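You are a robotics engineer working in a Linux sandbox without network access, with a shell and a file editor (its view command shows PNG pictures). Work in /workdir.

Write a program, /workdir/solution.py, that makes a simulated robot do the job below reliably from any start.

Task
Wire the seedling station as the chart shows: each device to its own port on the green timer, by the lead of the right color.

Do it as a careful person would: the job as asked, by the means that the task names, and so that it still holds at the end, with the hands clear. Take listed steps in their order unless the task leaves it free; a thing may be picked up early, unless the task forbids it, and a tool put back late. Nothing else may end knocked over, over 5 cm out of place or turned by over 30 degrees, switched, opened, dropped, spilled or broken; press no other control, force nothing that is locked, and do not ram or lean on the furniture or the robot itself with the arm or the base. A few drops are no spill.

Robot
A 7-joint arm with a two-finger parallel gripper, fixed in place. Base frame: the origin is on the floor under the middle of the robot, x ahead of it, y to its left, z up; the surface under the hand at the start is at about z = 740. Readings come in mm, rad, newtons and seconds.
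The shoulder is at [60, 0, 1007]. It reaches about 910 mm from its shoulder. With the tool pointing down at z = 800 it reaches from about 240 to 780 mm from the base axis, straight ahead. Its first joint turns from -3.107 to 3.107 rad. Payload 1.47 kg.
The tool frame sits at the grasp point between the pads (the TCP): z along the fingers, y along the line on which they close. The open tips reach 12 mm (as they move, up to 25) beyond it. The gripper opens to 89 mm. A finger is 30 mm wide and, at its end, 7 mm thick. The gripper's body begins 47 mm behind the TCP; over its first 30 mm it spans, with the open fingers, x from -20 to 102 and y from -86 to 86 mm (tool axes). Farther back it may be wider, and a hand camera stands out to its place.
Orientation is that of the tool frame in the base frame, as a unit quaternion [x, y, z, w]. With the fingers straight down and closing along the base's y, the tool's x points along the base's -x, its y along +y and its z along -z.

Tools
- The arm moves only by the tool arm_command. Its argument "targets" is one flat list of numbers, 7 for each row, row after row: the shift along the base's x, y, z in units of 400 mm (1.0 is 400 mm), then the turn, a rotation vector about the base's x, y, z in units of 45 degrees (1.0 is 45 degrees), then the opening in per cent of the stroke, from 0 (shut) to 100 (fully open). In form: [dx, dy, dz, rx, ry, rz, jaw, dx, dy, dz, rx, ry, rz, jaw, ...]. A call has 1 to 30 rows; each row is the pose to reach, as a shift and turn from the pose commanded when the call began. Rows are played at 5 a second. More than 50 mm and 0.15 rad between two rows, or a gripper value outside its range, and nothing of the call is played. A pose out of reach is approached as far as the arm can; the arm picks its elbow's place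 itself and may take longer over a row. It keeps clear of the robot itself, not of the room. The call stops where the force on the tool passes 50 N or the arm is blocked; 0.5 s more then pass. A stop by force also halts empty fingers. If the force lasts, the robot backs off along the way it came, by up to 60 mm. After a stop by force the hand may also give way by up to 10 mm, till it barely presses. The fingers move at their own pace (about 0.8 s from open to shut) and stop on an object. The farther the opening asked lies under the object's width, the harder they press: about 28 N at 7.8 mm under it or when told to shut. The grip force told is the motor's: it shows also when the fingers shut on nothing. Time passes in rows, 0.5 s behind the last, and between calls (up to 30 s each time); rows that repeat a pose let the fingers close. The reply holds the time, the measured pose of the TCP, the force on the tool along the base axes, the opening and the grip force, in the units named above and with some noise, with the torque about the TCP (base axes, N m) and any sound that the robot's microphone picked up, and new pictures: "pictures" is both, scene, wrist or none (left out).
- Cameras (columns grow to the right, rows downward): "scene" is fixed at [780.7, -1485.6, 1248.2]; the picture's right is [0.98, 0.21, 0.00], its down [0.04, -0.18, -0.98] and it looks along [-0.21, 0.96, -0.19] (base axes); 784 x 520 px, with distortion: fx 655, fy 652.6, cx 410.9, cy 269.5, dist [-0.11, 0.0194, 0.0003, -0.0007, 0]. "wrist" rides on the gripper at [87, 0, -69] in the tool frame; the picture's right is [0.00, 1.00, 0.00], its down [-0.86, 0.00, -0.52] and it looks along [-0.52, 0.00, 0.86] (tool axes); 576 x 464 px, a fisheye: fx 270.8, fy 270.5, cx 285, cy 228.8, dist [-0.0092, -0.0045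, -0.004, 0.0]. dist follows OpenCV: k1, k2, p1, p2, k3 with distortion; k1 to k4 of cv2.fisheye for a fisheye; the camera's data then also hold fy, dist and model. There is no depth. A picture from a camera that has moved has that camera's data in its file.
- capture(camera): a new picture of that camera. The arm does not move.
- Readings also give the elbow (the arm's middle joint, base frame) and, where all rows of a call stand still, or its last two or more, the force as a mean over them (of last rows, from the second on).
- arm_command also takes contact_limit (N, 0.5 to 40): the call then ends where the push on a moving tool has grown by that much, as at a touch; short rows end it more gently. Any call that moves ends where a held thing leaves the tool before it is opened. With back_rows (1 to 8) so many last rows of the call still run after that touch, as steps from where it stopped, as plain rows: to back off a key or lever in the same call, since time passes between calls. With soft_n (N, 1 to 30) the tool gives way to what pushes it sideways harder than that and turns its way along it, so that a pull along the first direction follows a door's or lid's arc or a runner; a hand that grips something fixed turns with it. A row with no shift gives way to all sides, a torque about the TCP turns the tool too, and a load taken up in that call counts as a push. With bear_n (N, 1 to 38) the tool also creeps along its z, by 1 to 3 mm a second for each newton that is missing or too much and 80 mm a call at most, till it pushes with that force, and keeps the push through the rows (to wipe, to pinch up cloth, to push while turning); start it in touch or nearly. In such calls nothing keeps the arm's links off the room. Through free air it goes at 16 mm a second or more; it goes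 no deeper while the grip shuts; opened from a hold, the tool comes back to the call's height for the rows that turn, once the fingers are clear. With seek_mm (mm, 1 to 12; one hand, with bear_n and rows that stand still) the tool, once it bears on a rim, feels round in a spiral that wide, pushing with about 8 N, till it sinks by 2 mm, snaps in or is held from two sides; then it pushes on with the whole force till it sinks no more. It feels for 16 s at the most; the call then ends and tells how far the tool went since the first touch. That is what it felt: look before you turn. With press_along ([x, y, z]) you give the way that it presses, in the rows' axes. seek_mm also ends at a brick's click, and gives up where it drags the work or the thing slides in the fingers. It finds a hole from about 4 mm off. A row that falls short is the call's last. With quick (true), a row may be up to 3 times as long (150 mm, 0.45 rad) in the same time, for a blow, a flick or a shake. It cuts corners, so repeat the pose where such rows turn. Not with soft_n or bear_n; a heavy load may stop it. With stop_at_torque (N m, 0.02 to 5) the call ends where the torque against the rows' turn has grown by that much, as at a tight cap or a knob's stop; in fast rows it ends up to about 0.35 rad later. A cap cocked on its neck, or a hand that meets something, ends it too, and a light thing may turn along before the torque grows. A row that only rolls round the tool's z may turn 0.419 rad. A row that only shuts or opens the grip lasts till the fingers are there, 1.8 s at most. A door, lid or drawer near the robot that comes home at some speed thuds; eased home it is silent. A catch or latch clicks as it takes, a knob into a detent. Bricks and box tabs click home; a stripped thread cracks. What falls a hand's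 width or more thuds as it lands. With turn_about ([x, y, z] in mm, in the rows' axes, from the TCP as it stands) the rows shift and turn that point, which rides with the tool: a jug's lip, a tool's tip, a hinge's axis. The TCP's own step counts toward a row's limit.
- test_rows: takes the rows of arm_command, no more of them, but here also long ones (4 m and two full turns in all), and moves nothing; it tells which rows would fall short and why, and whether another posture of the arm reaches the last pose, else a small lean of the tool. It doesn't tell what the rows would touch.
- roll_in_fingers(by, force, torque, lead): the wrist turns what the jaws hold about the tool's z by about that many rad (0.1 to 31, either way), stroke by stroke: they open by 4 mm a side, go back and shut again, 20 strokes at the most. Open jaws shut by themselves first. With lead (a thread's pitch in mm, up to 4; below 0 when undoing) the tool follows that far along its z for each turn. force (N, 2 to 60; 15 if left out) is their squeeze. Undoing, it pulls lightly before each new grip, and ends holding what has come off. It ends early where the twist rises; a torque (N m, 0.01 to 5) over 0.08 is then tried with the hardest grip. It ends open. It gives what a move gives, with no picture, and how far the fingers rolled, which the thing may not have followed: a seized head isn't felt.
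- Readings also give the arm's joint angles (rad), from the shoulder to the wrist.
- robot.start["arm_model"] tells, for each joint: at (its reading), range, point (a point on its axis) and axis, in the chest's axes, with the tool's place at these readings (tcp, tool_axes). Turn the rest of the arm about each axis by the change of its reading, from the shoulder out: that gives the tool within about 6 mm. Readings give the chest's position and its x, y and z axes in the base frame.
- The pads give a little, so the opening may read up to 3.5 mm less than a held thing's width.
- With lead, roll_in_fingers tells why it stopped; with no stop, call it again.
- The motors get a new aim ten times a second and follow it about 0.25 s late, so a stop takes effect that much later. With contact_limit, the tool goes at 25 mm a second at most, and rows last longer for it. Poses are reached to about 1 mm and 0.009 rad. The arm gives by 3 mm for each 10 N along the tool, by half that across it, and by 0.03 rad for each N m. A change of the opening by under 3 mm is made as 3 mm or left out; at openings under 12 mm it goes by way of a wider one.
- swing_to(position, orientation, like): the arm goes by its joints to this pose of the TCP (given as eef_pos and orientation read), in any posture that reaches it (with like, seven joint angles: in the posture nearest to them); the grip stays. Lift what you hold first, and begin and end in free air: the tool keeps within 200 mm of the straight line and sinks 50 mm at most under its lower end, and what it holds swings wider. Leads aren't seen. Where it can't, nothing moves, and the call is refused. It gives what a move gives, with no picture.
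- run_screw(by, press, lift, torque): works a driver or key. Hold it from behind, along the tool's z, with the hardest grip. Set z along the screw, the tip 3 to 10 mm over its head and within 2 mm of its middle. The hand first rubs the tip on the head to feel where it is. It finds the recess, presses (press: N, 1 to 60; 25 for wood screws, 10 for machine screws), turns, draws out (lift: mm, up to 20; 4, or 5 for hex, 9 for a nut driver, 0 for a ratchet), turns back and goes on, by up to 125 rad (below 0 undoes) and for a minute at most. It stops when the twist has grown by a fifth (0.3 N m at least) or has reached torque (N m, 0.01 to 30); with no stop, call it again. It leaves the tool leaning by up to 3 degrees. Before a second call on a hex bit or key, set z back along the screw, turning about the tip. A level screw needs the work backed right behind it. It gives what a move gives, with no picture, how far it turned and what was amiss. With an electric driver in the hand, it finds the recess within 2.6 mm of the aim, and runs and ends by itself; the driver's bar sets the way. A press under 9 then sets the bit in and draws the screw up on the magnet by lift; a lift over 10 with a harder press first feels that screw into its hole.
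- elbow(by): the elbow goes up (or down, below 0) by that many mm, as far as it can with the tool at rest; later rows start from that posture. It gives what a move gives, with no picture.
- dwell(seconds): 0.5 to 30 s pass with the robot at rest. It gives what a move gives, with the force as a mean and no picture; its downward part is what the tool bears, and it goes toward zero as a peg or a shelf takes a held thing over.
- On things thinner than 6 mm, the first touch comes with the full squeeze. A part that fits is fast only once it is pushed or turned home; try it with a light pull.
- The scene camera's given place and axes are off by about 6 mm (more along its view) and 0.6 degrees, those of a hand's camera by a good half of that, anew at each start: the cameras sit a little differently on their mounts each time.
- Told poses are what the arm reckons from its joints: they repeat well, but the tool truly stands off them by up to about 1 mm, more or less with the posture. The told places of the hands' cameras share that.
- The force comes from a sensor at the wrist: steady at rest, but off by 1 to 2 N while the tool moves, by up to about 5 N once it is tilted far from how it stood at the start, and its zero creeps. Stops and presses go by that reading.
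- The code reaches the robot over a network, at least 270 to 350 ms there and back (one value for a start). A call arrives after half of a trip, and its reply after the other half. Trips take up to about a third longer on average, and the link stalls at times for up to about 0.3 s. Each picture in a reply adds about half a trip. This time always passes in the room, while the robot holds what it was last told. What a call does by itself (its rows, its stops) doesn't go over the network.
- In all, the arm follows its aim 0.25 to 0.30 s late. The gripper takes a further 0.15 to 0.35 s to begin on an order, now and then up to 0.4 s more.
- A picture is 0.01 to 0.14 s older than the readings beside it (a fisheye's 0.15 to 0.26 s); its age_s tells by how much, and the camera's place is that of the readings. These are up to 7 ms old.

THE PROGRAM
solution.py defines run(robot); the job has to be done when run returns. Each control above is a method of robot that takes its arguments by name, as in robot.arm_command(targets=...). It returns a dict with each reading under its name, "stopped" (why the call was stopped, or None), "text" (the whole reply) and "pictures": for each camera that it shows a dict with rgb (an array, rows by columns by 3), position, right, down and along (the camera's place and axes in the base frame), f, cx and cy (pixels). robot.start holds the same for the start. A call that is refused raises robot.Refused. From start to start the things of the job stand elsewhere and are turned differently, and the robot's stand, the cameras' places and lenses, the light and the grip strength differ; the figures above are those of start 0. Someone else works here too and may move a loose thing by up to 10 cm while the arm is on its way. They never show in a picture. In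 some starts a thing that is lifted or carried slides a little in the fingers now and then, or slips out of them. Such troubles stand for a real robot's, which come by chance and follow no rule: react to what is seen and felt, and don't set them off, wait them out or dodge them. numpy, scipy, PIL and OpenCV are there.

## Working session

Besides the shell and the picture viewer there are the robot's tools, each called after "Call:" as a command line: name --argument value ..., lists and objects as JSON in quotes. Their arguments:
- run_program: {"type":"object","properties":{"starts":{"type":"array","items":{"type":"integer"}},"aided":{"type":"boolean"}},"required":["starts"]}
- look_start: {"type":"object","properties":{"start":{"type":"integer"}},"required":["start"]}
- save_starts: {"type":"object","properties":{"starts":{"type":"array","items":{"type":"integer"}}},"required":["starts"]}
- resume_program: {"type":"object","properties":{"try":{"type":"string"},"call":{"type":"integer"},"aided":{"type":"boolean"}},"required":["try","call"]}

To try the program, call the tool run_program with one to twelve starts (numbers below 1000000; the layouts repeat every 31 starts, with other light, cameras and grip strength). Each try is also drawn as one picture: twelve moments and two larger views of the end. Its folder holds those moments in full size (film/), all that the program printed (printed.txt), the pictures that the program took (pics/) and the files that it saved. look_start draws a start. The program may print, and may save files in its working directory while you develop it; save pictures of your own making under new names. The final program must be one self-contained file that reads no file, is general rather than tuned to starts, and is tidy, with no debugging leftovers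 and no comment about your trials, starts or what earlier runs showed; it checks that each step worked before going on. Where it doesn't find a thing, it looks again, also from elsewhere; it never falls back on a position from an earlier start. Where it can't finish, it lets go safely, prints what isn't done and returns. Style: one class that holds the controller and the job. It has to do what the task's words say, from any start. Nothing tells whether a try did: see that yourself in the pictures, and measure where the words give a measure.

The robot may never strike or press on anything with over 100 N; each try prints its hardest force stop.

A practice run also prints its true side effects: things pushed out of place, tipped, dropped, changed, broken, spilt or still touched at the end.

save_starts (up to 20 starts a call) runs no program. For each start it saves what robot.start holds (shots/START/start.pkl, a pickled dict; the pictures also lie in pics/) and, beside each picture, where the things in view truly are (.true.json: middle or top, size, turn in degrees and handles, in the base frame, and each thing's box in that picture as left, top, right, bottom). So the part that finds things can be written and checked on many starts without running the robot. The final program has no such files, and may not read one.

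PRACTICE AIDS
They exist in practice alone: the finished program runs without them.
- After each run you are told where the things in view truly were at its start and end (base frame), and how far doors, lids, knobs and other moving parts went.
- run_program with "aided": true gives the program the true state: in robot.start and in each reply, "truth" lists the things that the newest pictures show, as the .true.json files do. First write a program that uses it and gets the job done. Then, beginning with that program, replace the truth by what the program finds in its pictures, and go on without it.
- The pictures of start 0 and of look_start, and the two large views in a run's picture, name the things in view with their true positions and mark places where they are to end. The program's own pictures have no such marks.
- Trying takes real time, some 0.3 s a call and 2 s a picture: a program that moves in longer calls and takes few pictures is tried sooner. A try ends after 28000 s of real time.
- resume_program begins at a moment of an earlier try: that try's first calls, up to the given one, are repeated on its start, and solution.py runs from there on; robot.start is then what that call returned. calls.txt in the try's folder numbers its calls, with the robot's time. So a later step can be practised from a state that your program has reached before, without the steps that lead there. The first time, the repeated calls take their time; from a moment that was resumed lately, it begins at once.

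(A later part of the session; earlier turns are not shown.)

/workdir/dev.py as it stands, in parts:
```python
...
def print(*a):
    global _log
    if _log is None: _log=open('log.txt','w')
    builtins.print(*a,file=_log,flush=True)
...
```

View /workdir/runs/057_start853/film.png

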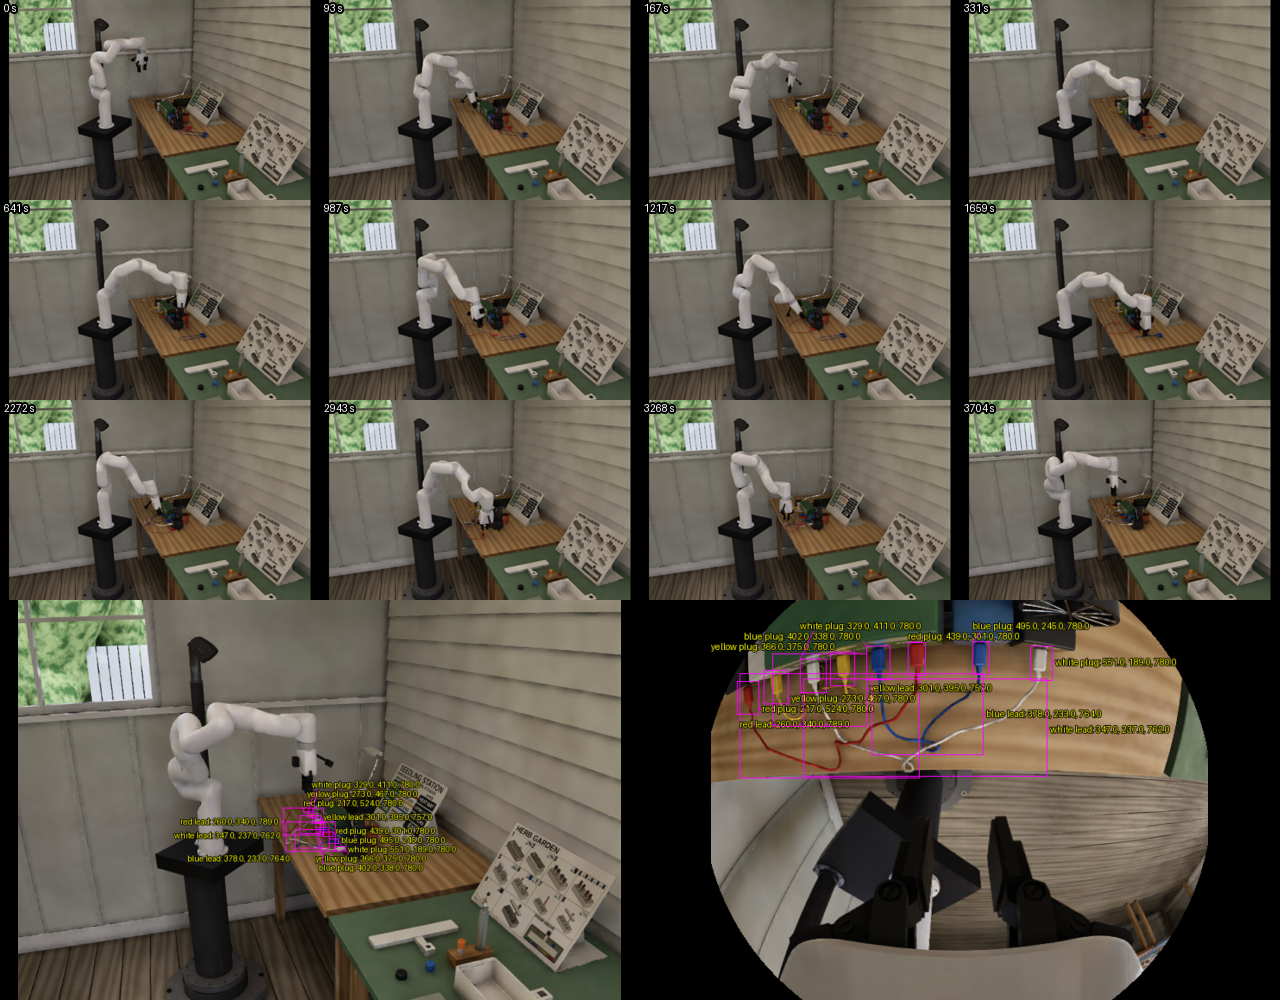

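View /workdir/runs/057_start846/film.png

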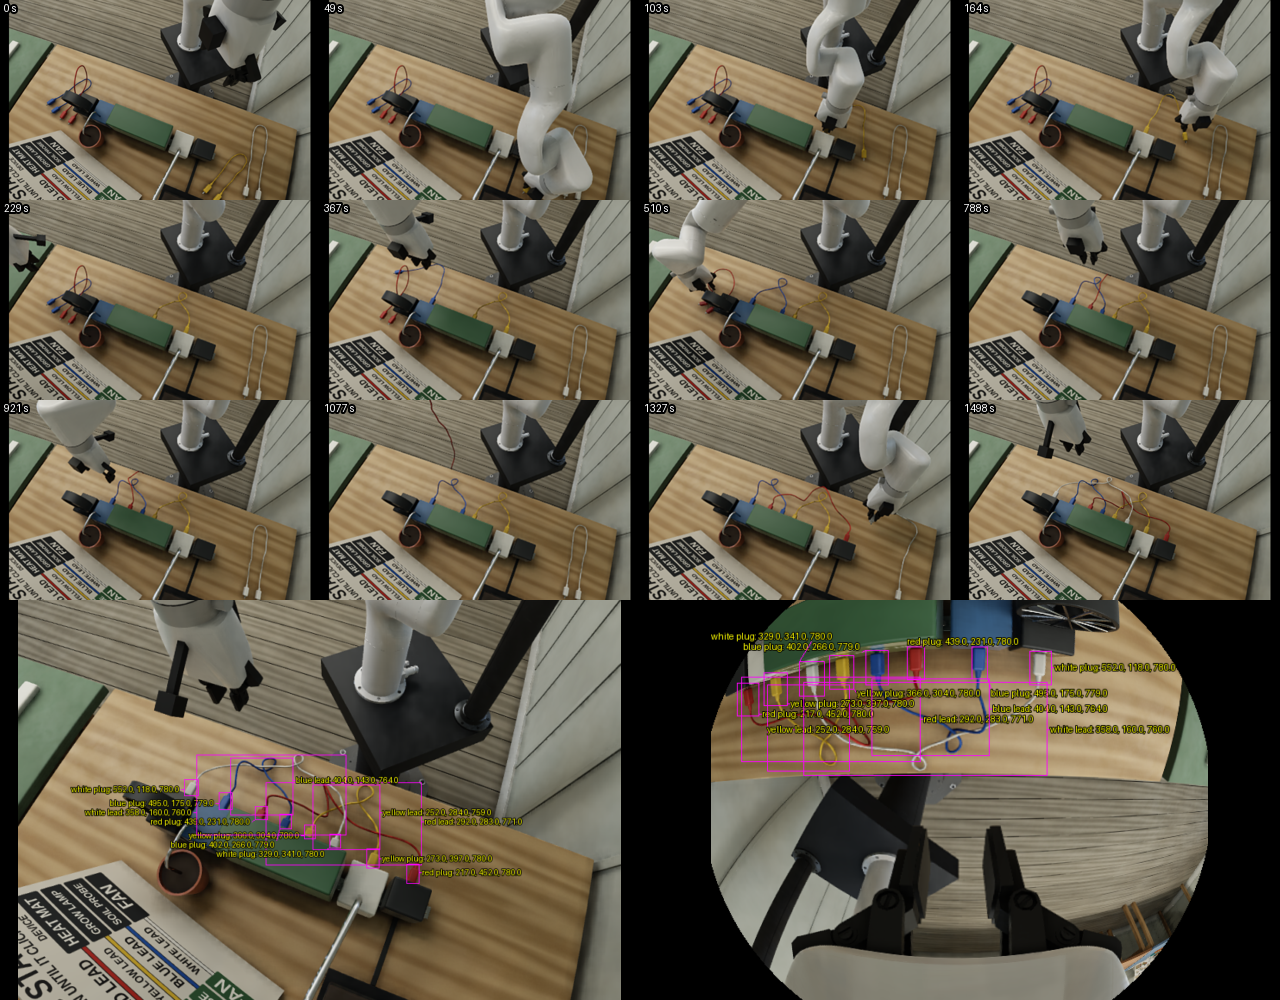

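View /workdir/v/a.jpg

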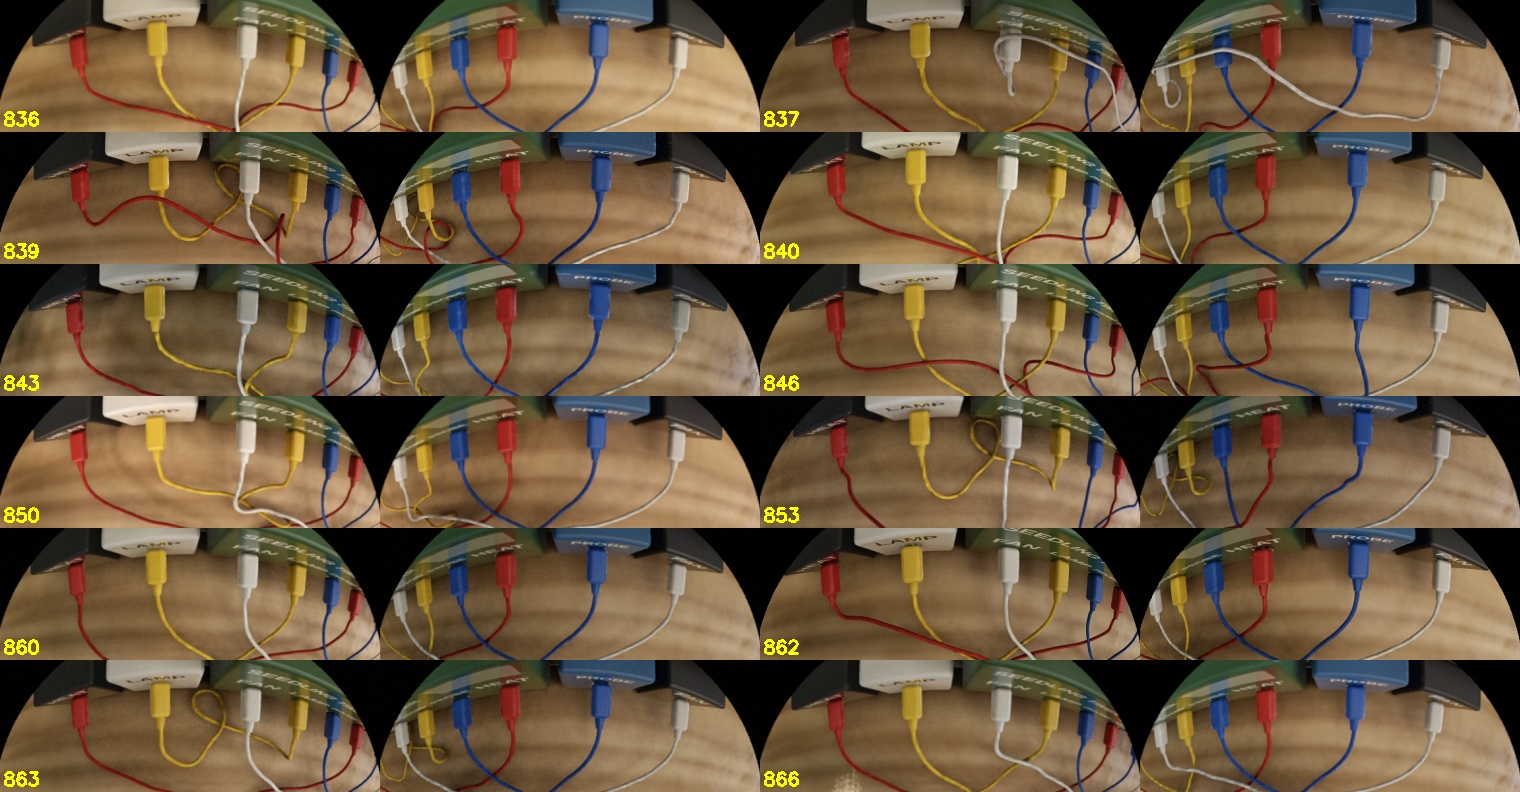

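```bash
cd /workdir && ls runs/057_start853 && ls runs/057_start853/pics | wc -l && head -c 1500 runs/057_start853/calls.txt && echo && sed -n 1004,1416p solution.py
```

```text
calls.txt
film
film.png
pics
printed.txt
solution.py
344
1 2.4 s arm_command
2 4.5 s arm_command
3 10.9 s arm_command
4 13.9 s arm_command
5 21.1 s arm_command
6 24.8 s arm_command
7 29.5 s arm_command
8 31.6 s arm_command
9 39.2 s arm_command
10 45.9 s arm_command
11 48.1 s elbow
12 49.6 s arm_command
13 52.0 s arm_command
14 54.1 s arm_command
15 57.5 s arm_command
16 58.6 s arm_command
17 67.1 s arm_command
18 69.3 s arm_command
19 71.6 s arm_command
20 73.9 s arm_command
21 76.1 s arm_command
22 79.7 s arm_command
23 80.8 s arm_command
24 82.8 s arm_command
25 84.6 s arm_command
26 86.8 s arm_command
27 88.1 s arm_command
28 89.7 s arm_command
29 91.2 s arm_command
30 92.7 s arm_command
31 94.3 s arm_command
32 95.8 s arm_command
33 97.3 s arm_command
34 98.8 s arm_command
35 100.4 s arm_command
36 102.1 s arm_command
37 104.2 s arm_command
38 113.0 s arm_command
39 116.2 s arm_command
40 119.1 s arm_command
41 125.2 s arm_command
42 127.4 s arm_command
43 129.8 s arm_command
44 131.8 s arm_command
45 133.7 s arm_command
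46 136.1 s arm_command
47 138.4 s arm_command
48 140.4 s arm_command
49 142.1 s arm_command
50 152.4 s arm_command
51 156.9 s arm_command
52 159.2 s arm_command
53 166.7 s arm_command
54 170.6 s arm_command
55 172.5 s elbow
56 174.1 s arm_command
57 176.5 s arm_command
58 178.4 s arm_command
59 179.8 s elbow
60 183.3 s arm_command
61 184.4 s arm_command
62 187.1 s arm_command
63 191.2 s arm_command
64 192.4 s elbow
65 196.4 s arm_command
66 197.6 s elbow
67 201.6 s arm_command
68 202.8 s elbow
69 207.0 s arm_co
    # ------------------------------------------------------------------ handling

    def holds(self, kind):
        """Whether the opening fits a kind of grip. A direct grip may be on a plug's sides or on its edges."""
        widths = {"direct": [(14.0, 17.5), (21.3, 23.3)], "plug": [(6.0, 30.0)], "cord": [(0.6, 10.0)]}[kind]
        return any(low < self.reply["opening"] < high for low, high in widths)

    def lookouts(self, colour):
        """Poses from which the table is searched, the nearest to a lead's last place first."""
        hint = self.last_seen.get(colour, [0, 400 * np.sign(self.SOCKETS[self.CHART[colour][0]])])
        spots = [(0, 420, 190), (0, -420, 190), (-60, 180, 170), (-60, -180, 170), (110, 450, 210), (110, -450, 210)]
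        spots.sort(key=lambda spot: np.hypot(*np.subtract(spot[:2], hint)) + 3 * max(spot[0], 0))
        for u, v, h in spots:
            bearing, now = self.bearing((u, v)), self.aim()
            side = 1 if now[3] - self.bearing(now) < 180 else -1
            yield self.pulled_in([u, v, h, bearing + side * (20 if side * v < 0 or abs(v) < 300 else 8), 0, 0])

    def find_grip(self, colour):
        """Looks for a lead, then again from just above the best grip on it; None if there is none."""
        self.plugs, self.cords[colour] = [], np.zeros((0, 2))
        for thorough in (False, True):
            for lookout in self.lookouts(colour):
                self.straighten_arm()
                grip = self.choose_grip(self.survey(lookout, colour, self.STROKE), colour, thorough)
                for _ in range(5):
                    if not grip:
                        break
                    table = self.survey(self.backed(grip.pose, self.HOVER), colour, grip.jaw)
                    earlier, grip = grip, self.choose_grip(table, colour, thorough)
                    if grip and self.is_ready(grip):
                        return grip
                    self.failures.append((earlier, 1.5))
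        return None

    def is_ready(self, grip):
        """Whether the hand stands right above a grip that it has just seen well."""
        change = self.backed(self.wound(grip.pose, slack=14), self.HOVER) - self.aim()
        seen = grip.kind == "cord" or (grip.plug.fresh and (grip.plug.sure > 0.08 or grip.kind != "direct"))
        return seen and np.hypot(*change[:2]) < 25 and abs(change[3:]).sum() < 30

    def lower(self, pose):
        """Eases the fingers down to a pose, or to just over what they touch; tells how far above it they are."""
        if not self.move(pose, step=4, contact_limit=3.5):
            self.move(self.shifted(self.aim(), dh=0.8))
        return self.measured()[2] - pose[2]

    def take(self, grip):
        """Lowers the fingers round a plug or a cord and shuts them; tells whether they hold it."""
        pose = self.wound(grip.pose, slack=14)
        self.raise_elbow()
        if not self.move(self.backed(pose, self.HOVER - 10), self.backed(pose, 26), jaw=grip.jaw, rest=1):
            return False
        if grip.kind == "cord":
            landed = self.lower(self.shifted(pose, dh=-3)) < 6.5
        else:
            landed = self.lower(pose) + pose[2] < self.tip_height(pose, grip.jaw) + 8
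        if landed:
            self.move(jaw=0, rest=3)
        return landed and self.holds(grip.kind)

    def rake(self, grip):
        """Sets the shut fingers on a plug and slides it along; tells whether they went all the way."""
        pose = self.wound(grip.pose, slack=14)
        self.raise_elbow()
        landed = (self.move(self.backed(pose, self.HOVER - 10), self.shifted(pose, dh=14), jaw=0, rest=1)
                  and self.lower(self.shifted(pose, dh=-2)) < 12)
        sunk = self.shifted(self.aim(), dh=-1.5)
        return landed and self.move(sunk, sunk + grip.way[0] - grip.pose, step=8, contact_limit=15)

    def let_go(self, jaw=30.0):
        """Opens the fingers and draws them up, high enough for any loop of cord to slip off them."""
        if self.jaw < jaw:
            self.move(jaw=jaw, rest=2)
        low = self.aim()
        clear = self.pulled_in(self.backed(low, self.HOVER))
        tops = [self.within_stops(self.pulled_in(np.r_[self.backed(low, height - low[2])[:4], 0, 0]), 15)
                for height in (240, 160) if height > clear[2]]
        way = [clear, *[top for top in tops if self.room_along([clear, top], jaw) > 5][:1]]
        for opening in (self.jaw, 10.0, 45.0):
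            self.move(*way, jaw=opening, step=15, contact_limit=4)
            if "force" not in (self.reply["stopped"] or ""):
                break
            self.move(clear, self.backed(low, 30), step=15, contact_limit=10)

    def haul(self, way, limit):
        """Takes what is held along a way; tells whether it got there. If the cord catches, it gives it slack."""
        passed = [self.aim()]
        for pose in way:
            self.raise_elbow()
            arrived = self.move(pose, step=25, contact_limit=limit)
            if not arrived and "left the tool" in self.reply["text"] and self.holds("direct"):
                arrived = self.move(pose, step=25, contact_limit=limit)
            if not arrived:
                back = next((p for p in passed[::-1] if np.linalg.norm((p - self.aim())[:3]) > 40), passed[0])
                share = min(1.0, 50 / (np.linalg.norm((back - self.aim())[:3]) + 1e-6))
                self.move(self.aim() + share * (back - self.aim()), step=15)
                return False
            passed.append(pose)
        return True

    def hoist(self, colour, other=None):
        """Lifts a whole lead by the held plug, so that it comes free of all else, and lets it down in the open.

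        If the lead's other plug is given, the hand rises over it, so as not to tow it along the station
        or hook it under the table's edge. Near that edge the hand leans less, to keep its wrist before the robot.
        """
        start, top = self.backed(self.aim(), 100), self.lead_length(colour) + 20
        over = np.maximum(other.place[:2], (self.BENCH[0] + 10, self.BENCH[2])) if other else start[:2]
        lean = np.interp(over[0], (self.BENCH[0], self.INNER_LANE), (self.TILT, 45))
        v, yaw = 440 * np.sign(over[1]), 360.0 * round(start[3] / 360)
        stops = [start, (*over, top, yaw, lean, 0), (30, v, top, yaw, 45, 0), (30, v, top - 80, yaw, 45, 0),
                 (self.LANE, 0.9 * v, 100, yaw, start[4], 0)]
        way = np.vstack([start, *(np.linspace(a, b, 4)[1:] for a, b in zip(stops, stops[1:]))])
        self.haul([self.within_stops(self.pulled_in(pose), 10) for pose in way], 8)
        self.last_seen[colour] = np.array([30.0, v])

    def set_down(self):
        """Lowers what the fingers hold onto the table, right below."""
        pose = self.aim()
        pose[2] = self.tip_height(pose, 30.0) + 1.5
        if self.reply["opening"] > 0.6 and self.room_along([self.aim(), pose], 30.0) > 2:
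            self.move(pose, step=8, contact_limit=3.5)

    def lay_aside(self, colour, tilt):
        """Lays the held plug, which is level at that tilt, on a bare spot of the table, and keeps hold of it."""
        self.move(self.within_stops(np.r_[self.aim()[:4], tilt, 0], 0), contact_limit=6)
        self.survey(None, colour, 0)
        plug = SimpleNamespace(place=self.aim()[[0, 1, 3]], colour=colour)
        way = self.plan_drag(SimpleNamespace(pose=self.aim(), plug=plug, leash=0.0), [])[1]
        arrived = bool(way) and self.haul(way, 6)
        self.set_down()
        return arrived

    def grip_anew(self):
        """Lets the plug in the fingers settle flat on the table, and grips it again."""
        pose, jaw = self.aim(), self.reply["opening"] + 5
        pose[2] = self.tip_height(pose, jaw) + 1.2
        self.move(jaw=jaw, rest=2)
        landed = self.lower(pose) < 6
        self.move(jaw=0, rest=3)
        return landed and self.holds("direct")

    def push_home(self, home, limit):
        """Pushes the held plug straight in, the harder the more way it makes, till it clicks.

        Tells whether it clicked, whether it did so without jumping home, where the hand got,
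        how much way it made, and how far above the socket's middle the push acted.
        """
        zero = self.wrench()
        self.move(self.shifted(home, du=-14), self.shifted(home, du=-3), step=3, contact_limit=3.5)
        clicked = "snap" in self.reply["text"]
        self.move(rest=2)
        depths, pushes, moments = [self.measured()[0]], 1e-6, 0.0
        for _ in range(16):
            (force, torque), now = self.wrench() - zero, self.measured()
            arm = self.backed(now, self.GRIP_DEPTH)[:3] - [0, now[1], self.SOCKET_HEIGHT]
            pushes, moments = pushes + force[0] ** 2, moments + force[0] * (torque + np.cross(arm, force))[1]
            depths.append(now[0])
            if clicked or -force[0] > min(limit, 14 + 7 * (now[0] - depths[0])) or now[0] > home[0] + 5:
                break
            step = np.r_[2.5, 0.35 * force[1], 0.6 + 0.35 * force[2], 0.8 * (home - now)[3:]]
            arrived = self.move(self.aim() + step, rest=2, pressing=True)
            clicked = "snap" in self.reply["text"]
            if not (arrived or clicked):
                break
        self.move(np.r_[self.measured()[:3], home[3:]], step=8, rest=2)
        return SimpleNamespace(clicked=clicked, pinched=-force[0] > 20 and now[0] - depths[-2] < 1.2, place=now,
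                               way=now[0] - depths[0], height=np.clip(moments / pushes, -12, 12))

    def home_pose(self, name, tilt, drop=0.0):
        """The hand's pose with a plug home in a socket, whose axis lies that far under the grip point.

        The hand rolls about the plug where the last joint would else go the long way round and wind the cord up.
        """
        yaw = 360.0 * round(self.aim()[3] / 360)
        for roll in np.arange(0.0, 31.0, 2) * (-1 if yaw else 1):
            cos, sin = drop * self.heading(roll)
            pose = np.array([-15 - self.SETBACK, self.SOCKETS[name] - sin, self.SOCKET_HEIGHT + cos, yaw, tilt, roll])
            if self.within_stops(pose, 5)[3] == yaw:
                break
        return pose

    def carry(self, front, colour):
        """Carries the held plug to a pose before a socket, higher each time that its lead catches."""
        lane = self.INNER_LANE if self.tails(colour) else self.LANE
        for heights in ((70, 110, 170), (170,), (250,)):
            if self.haul(self.route(front, heights, lane)[1], 7) or not self.holds("direct"):
                return self.holds("direct")
        return False

    def insert(self, name, colour, tilt, drop):
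        """Plugs in the plug that is held before a socket, and lets it go; tells whether it went home.

        A plug that has slid in the fingers stalls. If its pin is on the rim, the hand shifts it and tilts it
        a little, or tries to either side if its height is right; if the pin jams in the hole, the hand tilts it
        about the pin's tip. Where it goes in corrects the station's place.
        """
        rim, side, sides = np.inf, 0.0, cycle((2.0, -2.0, 0.0))
        for limit in (32, 32, 32, 36, 40, 40):
            home = self.shifted(self.home_pose(name, tilt, drop), dv=side)
            self.move(self.shifted(home, du=-20), step=8, rest=3)
            if not self.holds("direct"):
                break
            push = self.push_home(home, limit)
            if push.clicked:
                self.seated[name], self.pinched[name] = colour, push.pinched
                miss = np.clip(side + push.place[1] - home[1], -4, 4)
                self.station[:2] += 0.4 * miss * self.heading(self.station[2] + 90)
                self.let_go(self.reply["opening"] + 11)
                return True
            self.move(self.shifted(self.aim(), du=-16), step=5, contact_limit=30)
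            rim, drop = min(rim, push.place[0]), drop + push.place[2] - home[2]
            if push.way < 0.6 and push.place[0] < rim + 1.5:
                turn, drop = -push.height, drop - push.height
                side = next(sides) if abs(push.height) < 2 else side
            else:
                turn = 8 * np.sign(push.height - 0.5)
            for share in (1.0, 0.7, 0.4, 0.0):
                turned = tilt + share * turn, drop - share * self.PIN_REACH * np.radians(turn)
                if self.clearance(self.shifted(self.home_pose(name, *turned), du=-2), self.PLUG_WIDTH) > 1:
                    break
            tilt, drop = turned
        self.move(self.shifted(self.aim(), du=-20), step=8, contact_limit=10)
        return False

    def plug_in(self, colour, tilt, drop):
        """Takes the held plug to the nearer of its free sockets and plugs it in, or else lays it down.

        The plug is level at that tilt, and its axis lies that far under the grip point.
        """
        free = [name for name in self.CHART[colour] if name not in self.seated]
        name = min(free, key=lambda name: abs(self.SOCKETS[name] - self.aim()[1]))
        for last_try in (False, True):
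            arrived = self.carry(self.shifted(self.home_pose(name, tilt, drop), du=-26), colour)
            if arrived and self.insert(name, colour, tilt, drop):
                return True
            self.last_seen[colour] = self.aim()[:2]
            if not (self.holds("plug") and self.lay_aside(colour, tilt) and arrived and not last_try
                    and self.grip_anew()):
                break
            tilt, drop = self.seat_in_hand()
        self.let_go()
        return False

    def seat_in_hand(self):
        """The tilt and drop of a plug that has just been gripped on the table."""
        held = self.measured()
        return held[4], held[2] - max(self.PLUG_WIDTH, self.reply["opening"]) / 2

    def grip_seated(self, name, gap):
        """Shuts the fingers on a plug that stands out by that gap from its socket; tells whether they hold it."""
        self.straighten_arm()
        self.travel(self.pulled_in([self.INNER_LANE, self.SOCKETS[name], 150, 0, self.TILT, 0]), jaw=30.0)
        pose = self.shifted(self.home_pose(name, self.TILT), du=-gap)
        self.move(self.within_stops(self.backed(pose, self.HOVER), 5), self.backed(pose, 30))
        self.lower(pose)
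        if np.linalg.norm((self.measured() - pose)[:3]) < 3:
            self.move(jaw=0, rest=3)
        return self.jaw == 0 and self.holds("plug")

    def feel_for(self, name):
        """Whether the fingers find a plug in a socket."""
        found = self.grip_seated(name, 0.0)
        self.let_go()
        return found

    def unplug(self, name, gap):
        """Draws a plug that stands out by that gap from its socket; tells whether the hand has it."""
        if self.grip_seated(name, gap) and self.holds("direct"):
            out = self.shifted(self.aim(), du=-24)
            self.move(out, step=2, contact_limit=40)
            if self.holds("direct") and self.measured()[0] < out[0] + 4:
                del self.seated[name]
                return True
        self.let_go()
        return False

    def reseat(self, name, colour, gap):
        """Draws out a plug that isn't home, and plugs it in anew."""
        if self.unplug(name, gap) and not self.insert(name, colour, self.TILT, 0.0):
            self.lay_aside(colour, self.TILT)
            self.let_go()

    def free_loose_end(self, colour):
        """Where a lead's loose end is cornered, caught or over the table's edge, hoists it by the other end."""
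        end = self.plugs[0] if self.plugs else self.hidden_plug(colour)
        if self.unplug(next(name for name in self.seated if self.seated[name] == colour), 0.0):
            self.hoist(colour, end)
            self.plug_in(colour, self.TILT, 0.0)

    # ------------------------------------------------------------------ the job

    def plug_ends(self, colour):
        """Gets the loose ends of a lead into the open and plugs them in, till that has failed too often."""
        self.failures, self.drags, misses = [], 0, 0
        for _ in range(10):
            grip = misses < 2 and self.loose_ends(colour) and self.find_grip(colour)
            if not grip:
                break
            if grip.kind == "rake":
                self.failures.append((grip, 2.0 if self.rake(grip) else 4.0))
                self.let_go(0.0)
            elif not self.take(grip):
                self.failures.append((grip, 4.0))
                self.let_go(grip.jaw)
            elif grip.kind == "direct":
                tilt, drop = self.seat_in_hand()
                if self.crossers(colour):
                    self.hoist(colour)
                misses = 0 if self.plug_in(colour, tilt, drop) else misses + 1
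            else:
                self.drags += 1
                self.failures.append((grip, 1.5 if self.haul(grip.way, 6) else 4.0))
                self.set_down()
                self.let_go()

    def wire(self, colour):
        """Plugs in a lead. A shorter one that lies across it comes first, as it would else be towed along."""
        if self.loose_ends(colour) == 2:
            self.plugs = []
            self.straighten_arm()
            self.survey(next(self.lookouts(colour)), colour, self.STROKE)
            for other in self.crossers(colour):
                if self.lead_length(other) < self.lead_length(colour) - 50:
                    self.wire(other)
        for last_try in (False, False, True):
            self.plug_ends(colour)
            if self.loose_ends(colour) != 1 or last_try:
                break
            self.free_loose_end(colour)

    def draw_in_slack(self):
        """Where the robot's stand is close to the table, draws in the cords that hang over the edge toward it."""
        origin, frame = self.station_frame()
        edge = self.grid([self.BENCH[0] + 2], np.arange(*self.BENCH[2:]), [0]).reshape(-1, 3)
        edge = edge[self.distance_to(self.STAND, origin + frame.apply(edge)) < 70, :2]
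        if not len(edge):
            return
        self.failures, middle = [], (-100, edge[:, 1].mean())
        lookout = self.pulled_in([*middle, 150, self.bearing(middle) + 20, 0, 0])
        for _ in range(6):
            self.straighten_arm()
            table = self.map_table(self.look(lookout, jaw=self.STROKE))
            grips = [grip for colour in self.CHART if not self.loose_ends(colour)
                     for grip in self.slack_grips(table, colour, edge)]
            if not grips:
                return
            grip = min(grips, key=lambda grip: grip.cost)
            self.failures.append((grip, 2.0))
            if self.travel(self.backed(grip.pose, self.HOVER), jaw=grip.jaw) and self.take(grip):
                self.haul(grip.way, 5)
                self.set_down()
            self.let_go()
        print("Not done: a cord may still hang over the table's edge, by the robot's stand.")

    def measure_gaps(self):
        """Looks down on the plugs that were put in: how much farther each stands out than most, inf if unseen."""
        gaps, usual = dict.fromkeys(self.seated, np.inf), 0.0
        self.straighten_arm()
        for v in (130, -130, *(self.SOCKETS[name] + 30 for name in self.seated)):
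            names = [name for name in gaps if gaps[name] - usual > self.PLAY and abs(self.SOCKETS[name] - v) < 110]
            if names:
                view = self.look(self.pulled_in([-118, v, 110, 180, 0, 0]), jaw=30.0)
                for name in names:
                    gaps[name] = min(gaps[name], self.plug_gap(view, name, self.seated[name]))
                usual = np.clip(np.median([gap for gap in gaps.values() if gap < np.inf] or [0]), -4, 4)
        return {name: gap - usual for name, gap in gaps.items()}

    def inspect(self):
        """Feels for the plugs that don't show, and reseats those that aren't home; tells whether all were in."""
        gaps = self.measure_gaps()
        for name in gaps:
            if gaps[name] == np.inf and self.feel_for(name):
                gaps[name] = 0.0
        faults = {name: self.seated[name] for name in gaps if gaps[name] > self.PLAY or self.pinched[name]}
        for name, colour in faults.items():
            self.last_seen[colour] = np.array([self.LANE, self.SOCKETS[name]])
            if gaps[name] < np.inf:
                self.reseat(name, colour, max(gaps[name], 2.0))
            else:
                del self.seated[name]
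        return not faults

    def wire_all(self):
        """Goes over the leads till each plug is seen to be in, three times at the most, and takes the hand away."""
        for _ in range(3):
            for colour in self.CHART:
                self.wire(colour)
            self.draw_in_slack()
            if self.inspect() and len(self.seated) == len(self.SOCKETS):
                break
        self.travel(self.pulled_in(np.r_[self.LANE, self.aim()[1], 260, self.aim()[3], 0, 0]))

    def work(self):
        try:
            if self.find_station():
                self.wire_all()
            else:
                print("The station was not found.")
        except self.robot.Refused as refusal:
            print(f"The robot refused a call: {refusal}")
            with suppress(self.robot.Refused):
                if self.jaw == 0:
                    self.set_down()
                self.let_go()
        for colour, ends in self.CHART.items():
            for name in ends:
                if name not in self.seated:
                    print(f"Not done: the {colour} lead is not plugged into the {name} socket.")


def run(robot):
    SeedlingWiring(robot).work()
```

```bash
cd /workdir && python - <<'E'
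import glob,cv2,numpy as np
d='runs/057_start853'
fs=sorted(glob.glob(d+'/pics/*wrist*.png'),key=lambda f:int(f.split('/')[-1].split('_')[0]))
print(len(fs),[f.split('/')[-1] for f in fs[:5]])
def sheet(fs,name,cols=8):
    ims=[]
    for f in fs:
        im=cv2.imread(f)[:330,40:540]; im=cv2.resize(im,None,fx=.45,fy=.45,interpolation=cv2.INTER_AREA)
        cv2.putText(im,f.split('/')[-1].split('_')[0],(3,16),0,.55,(0,255,255),2); ims.append(im)
    while len(ims)%cols: ims.append(np.zeros_like(ims[0]))
    cv2.imwrite(name,np.vstack([np.hstack(ims[i:i+cols]) for i in range(0,len(ims),cols)]))
n=(len(fs)+2)//3
for k in range(3): sheet(fs[k*n:(k+1)*n],f'v/s853_{k}.jpg')
E
```

```text
171 ['000_wrist.png', '001_wrist.png', '002_wrist.png', '003_wrist.png', '005_wrist.png']
```

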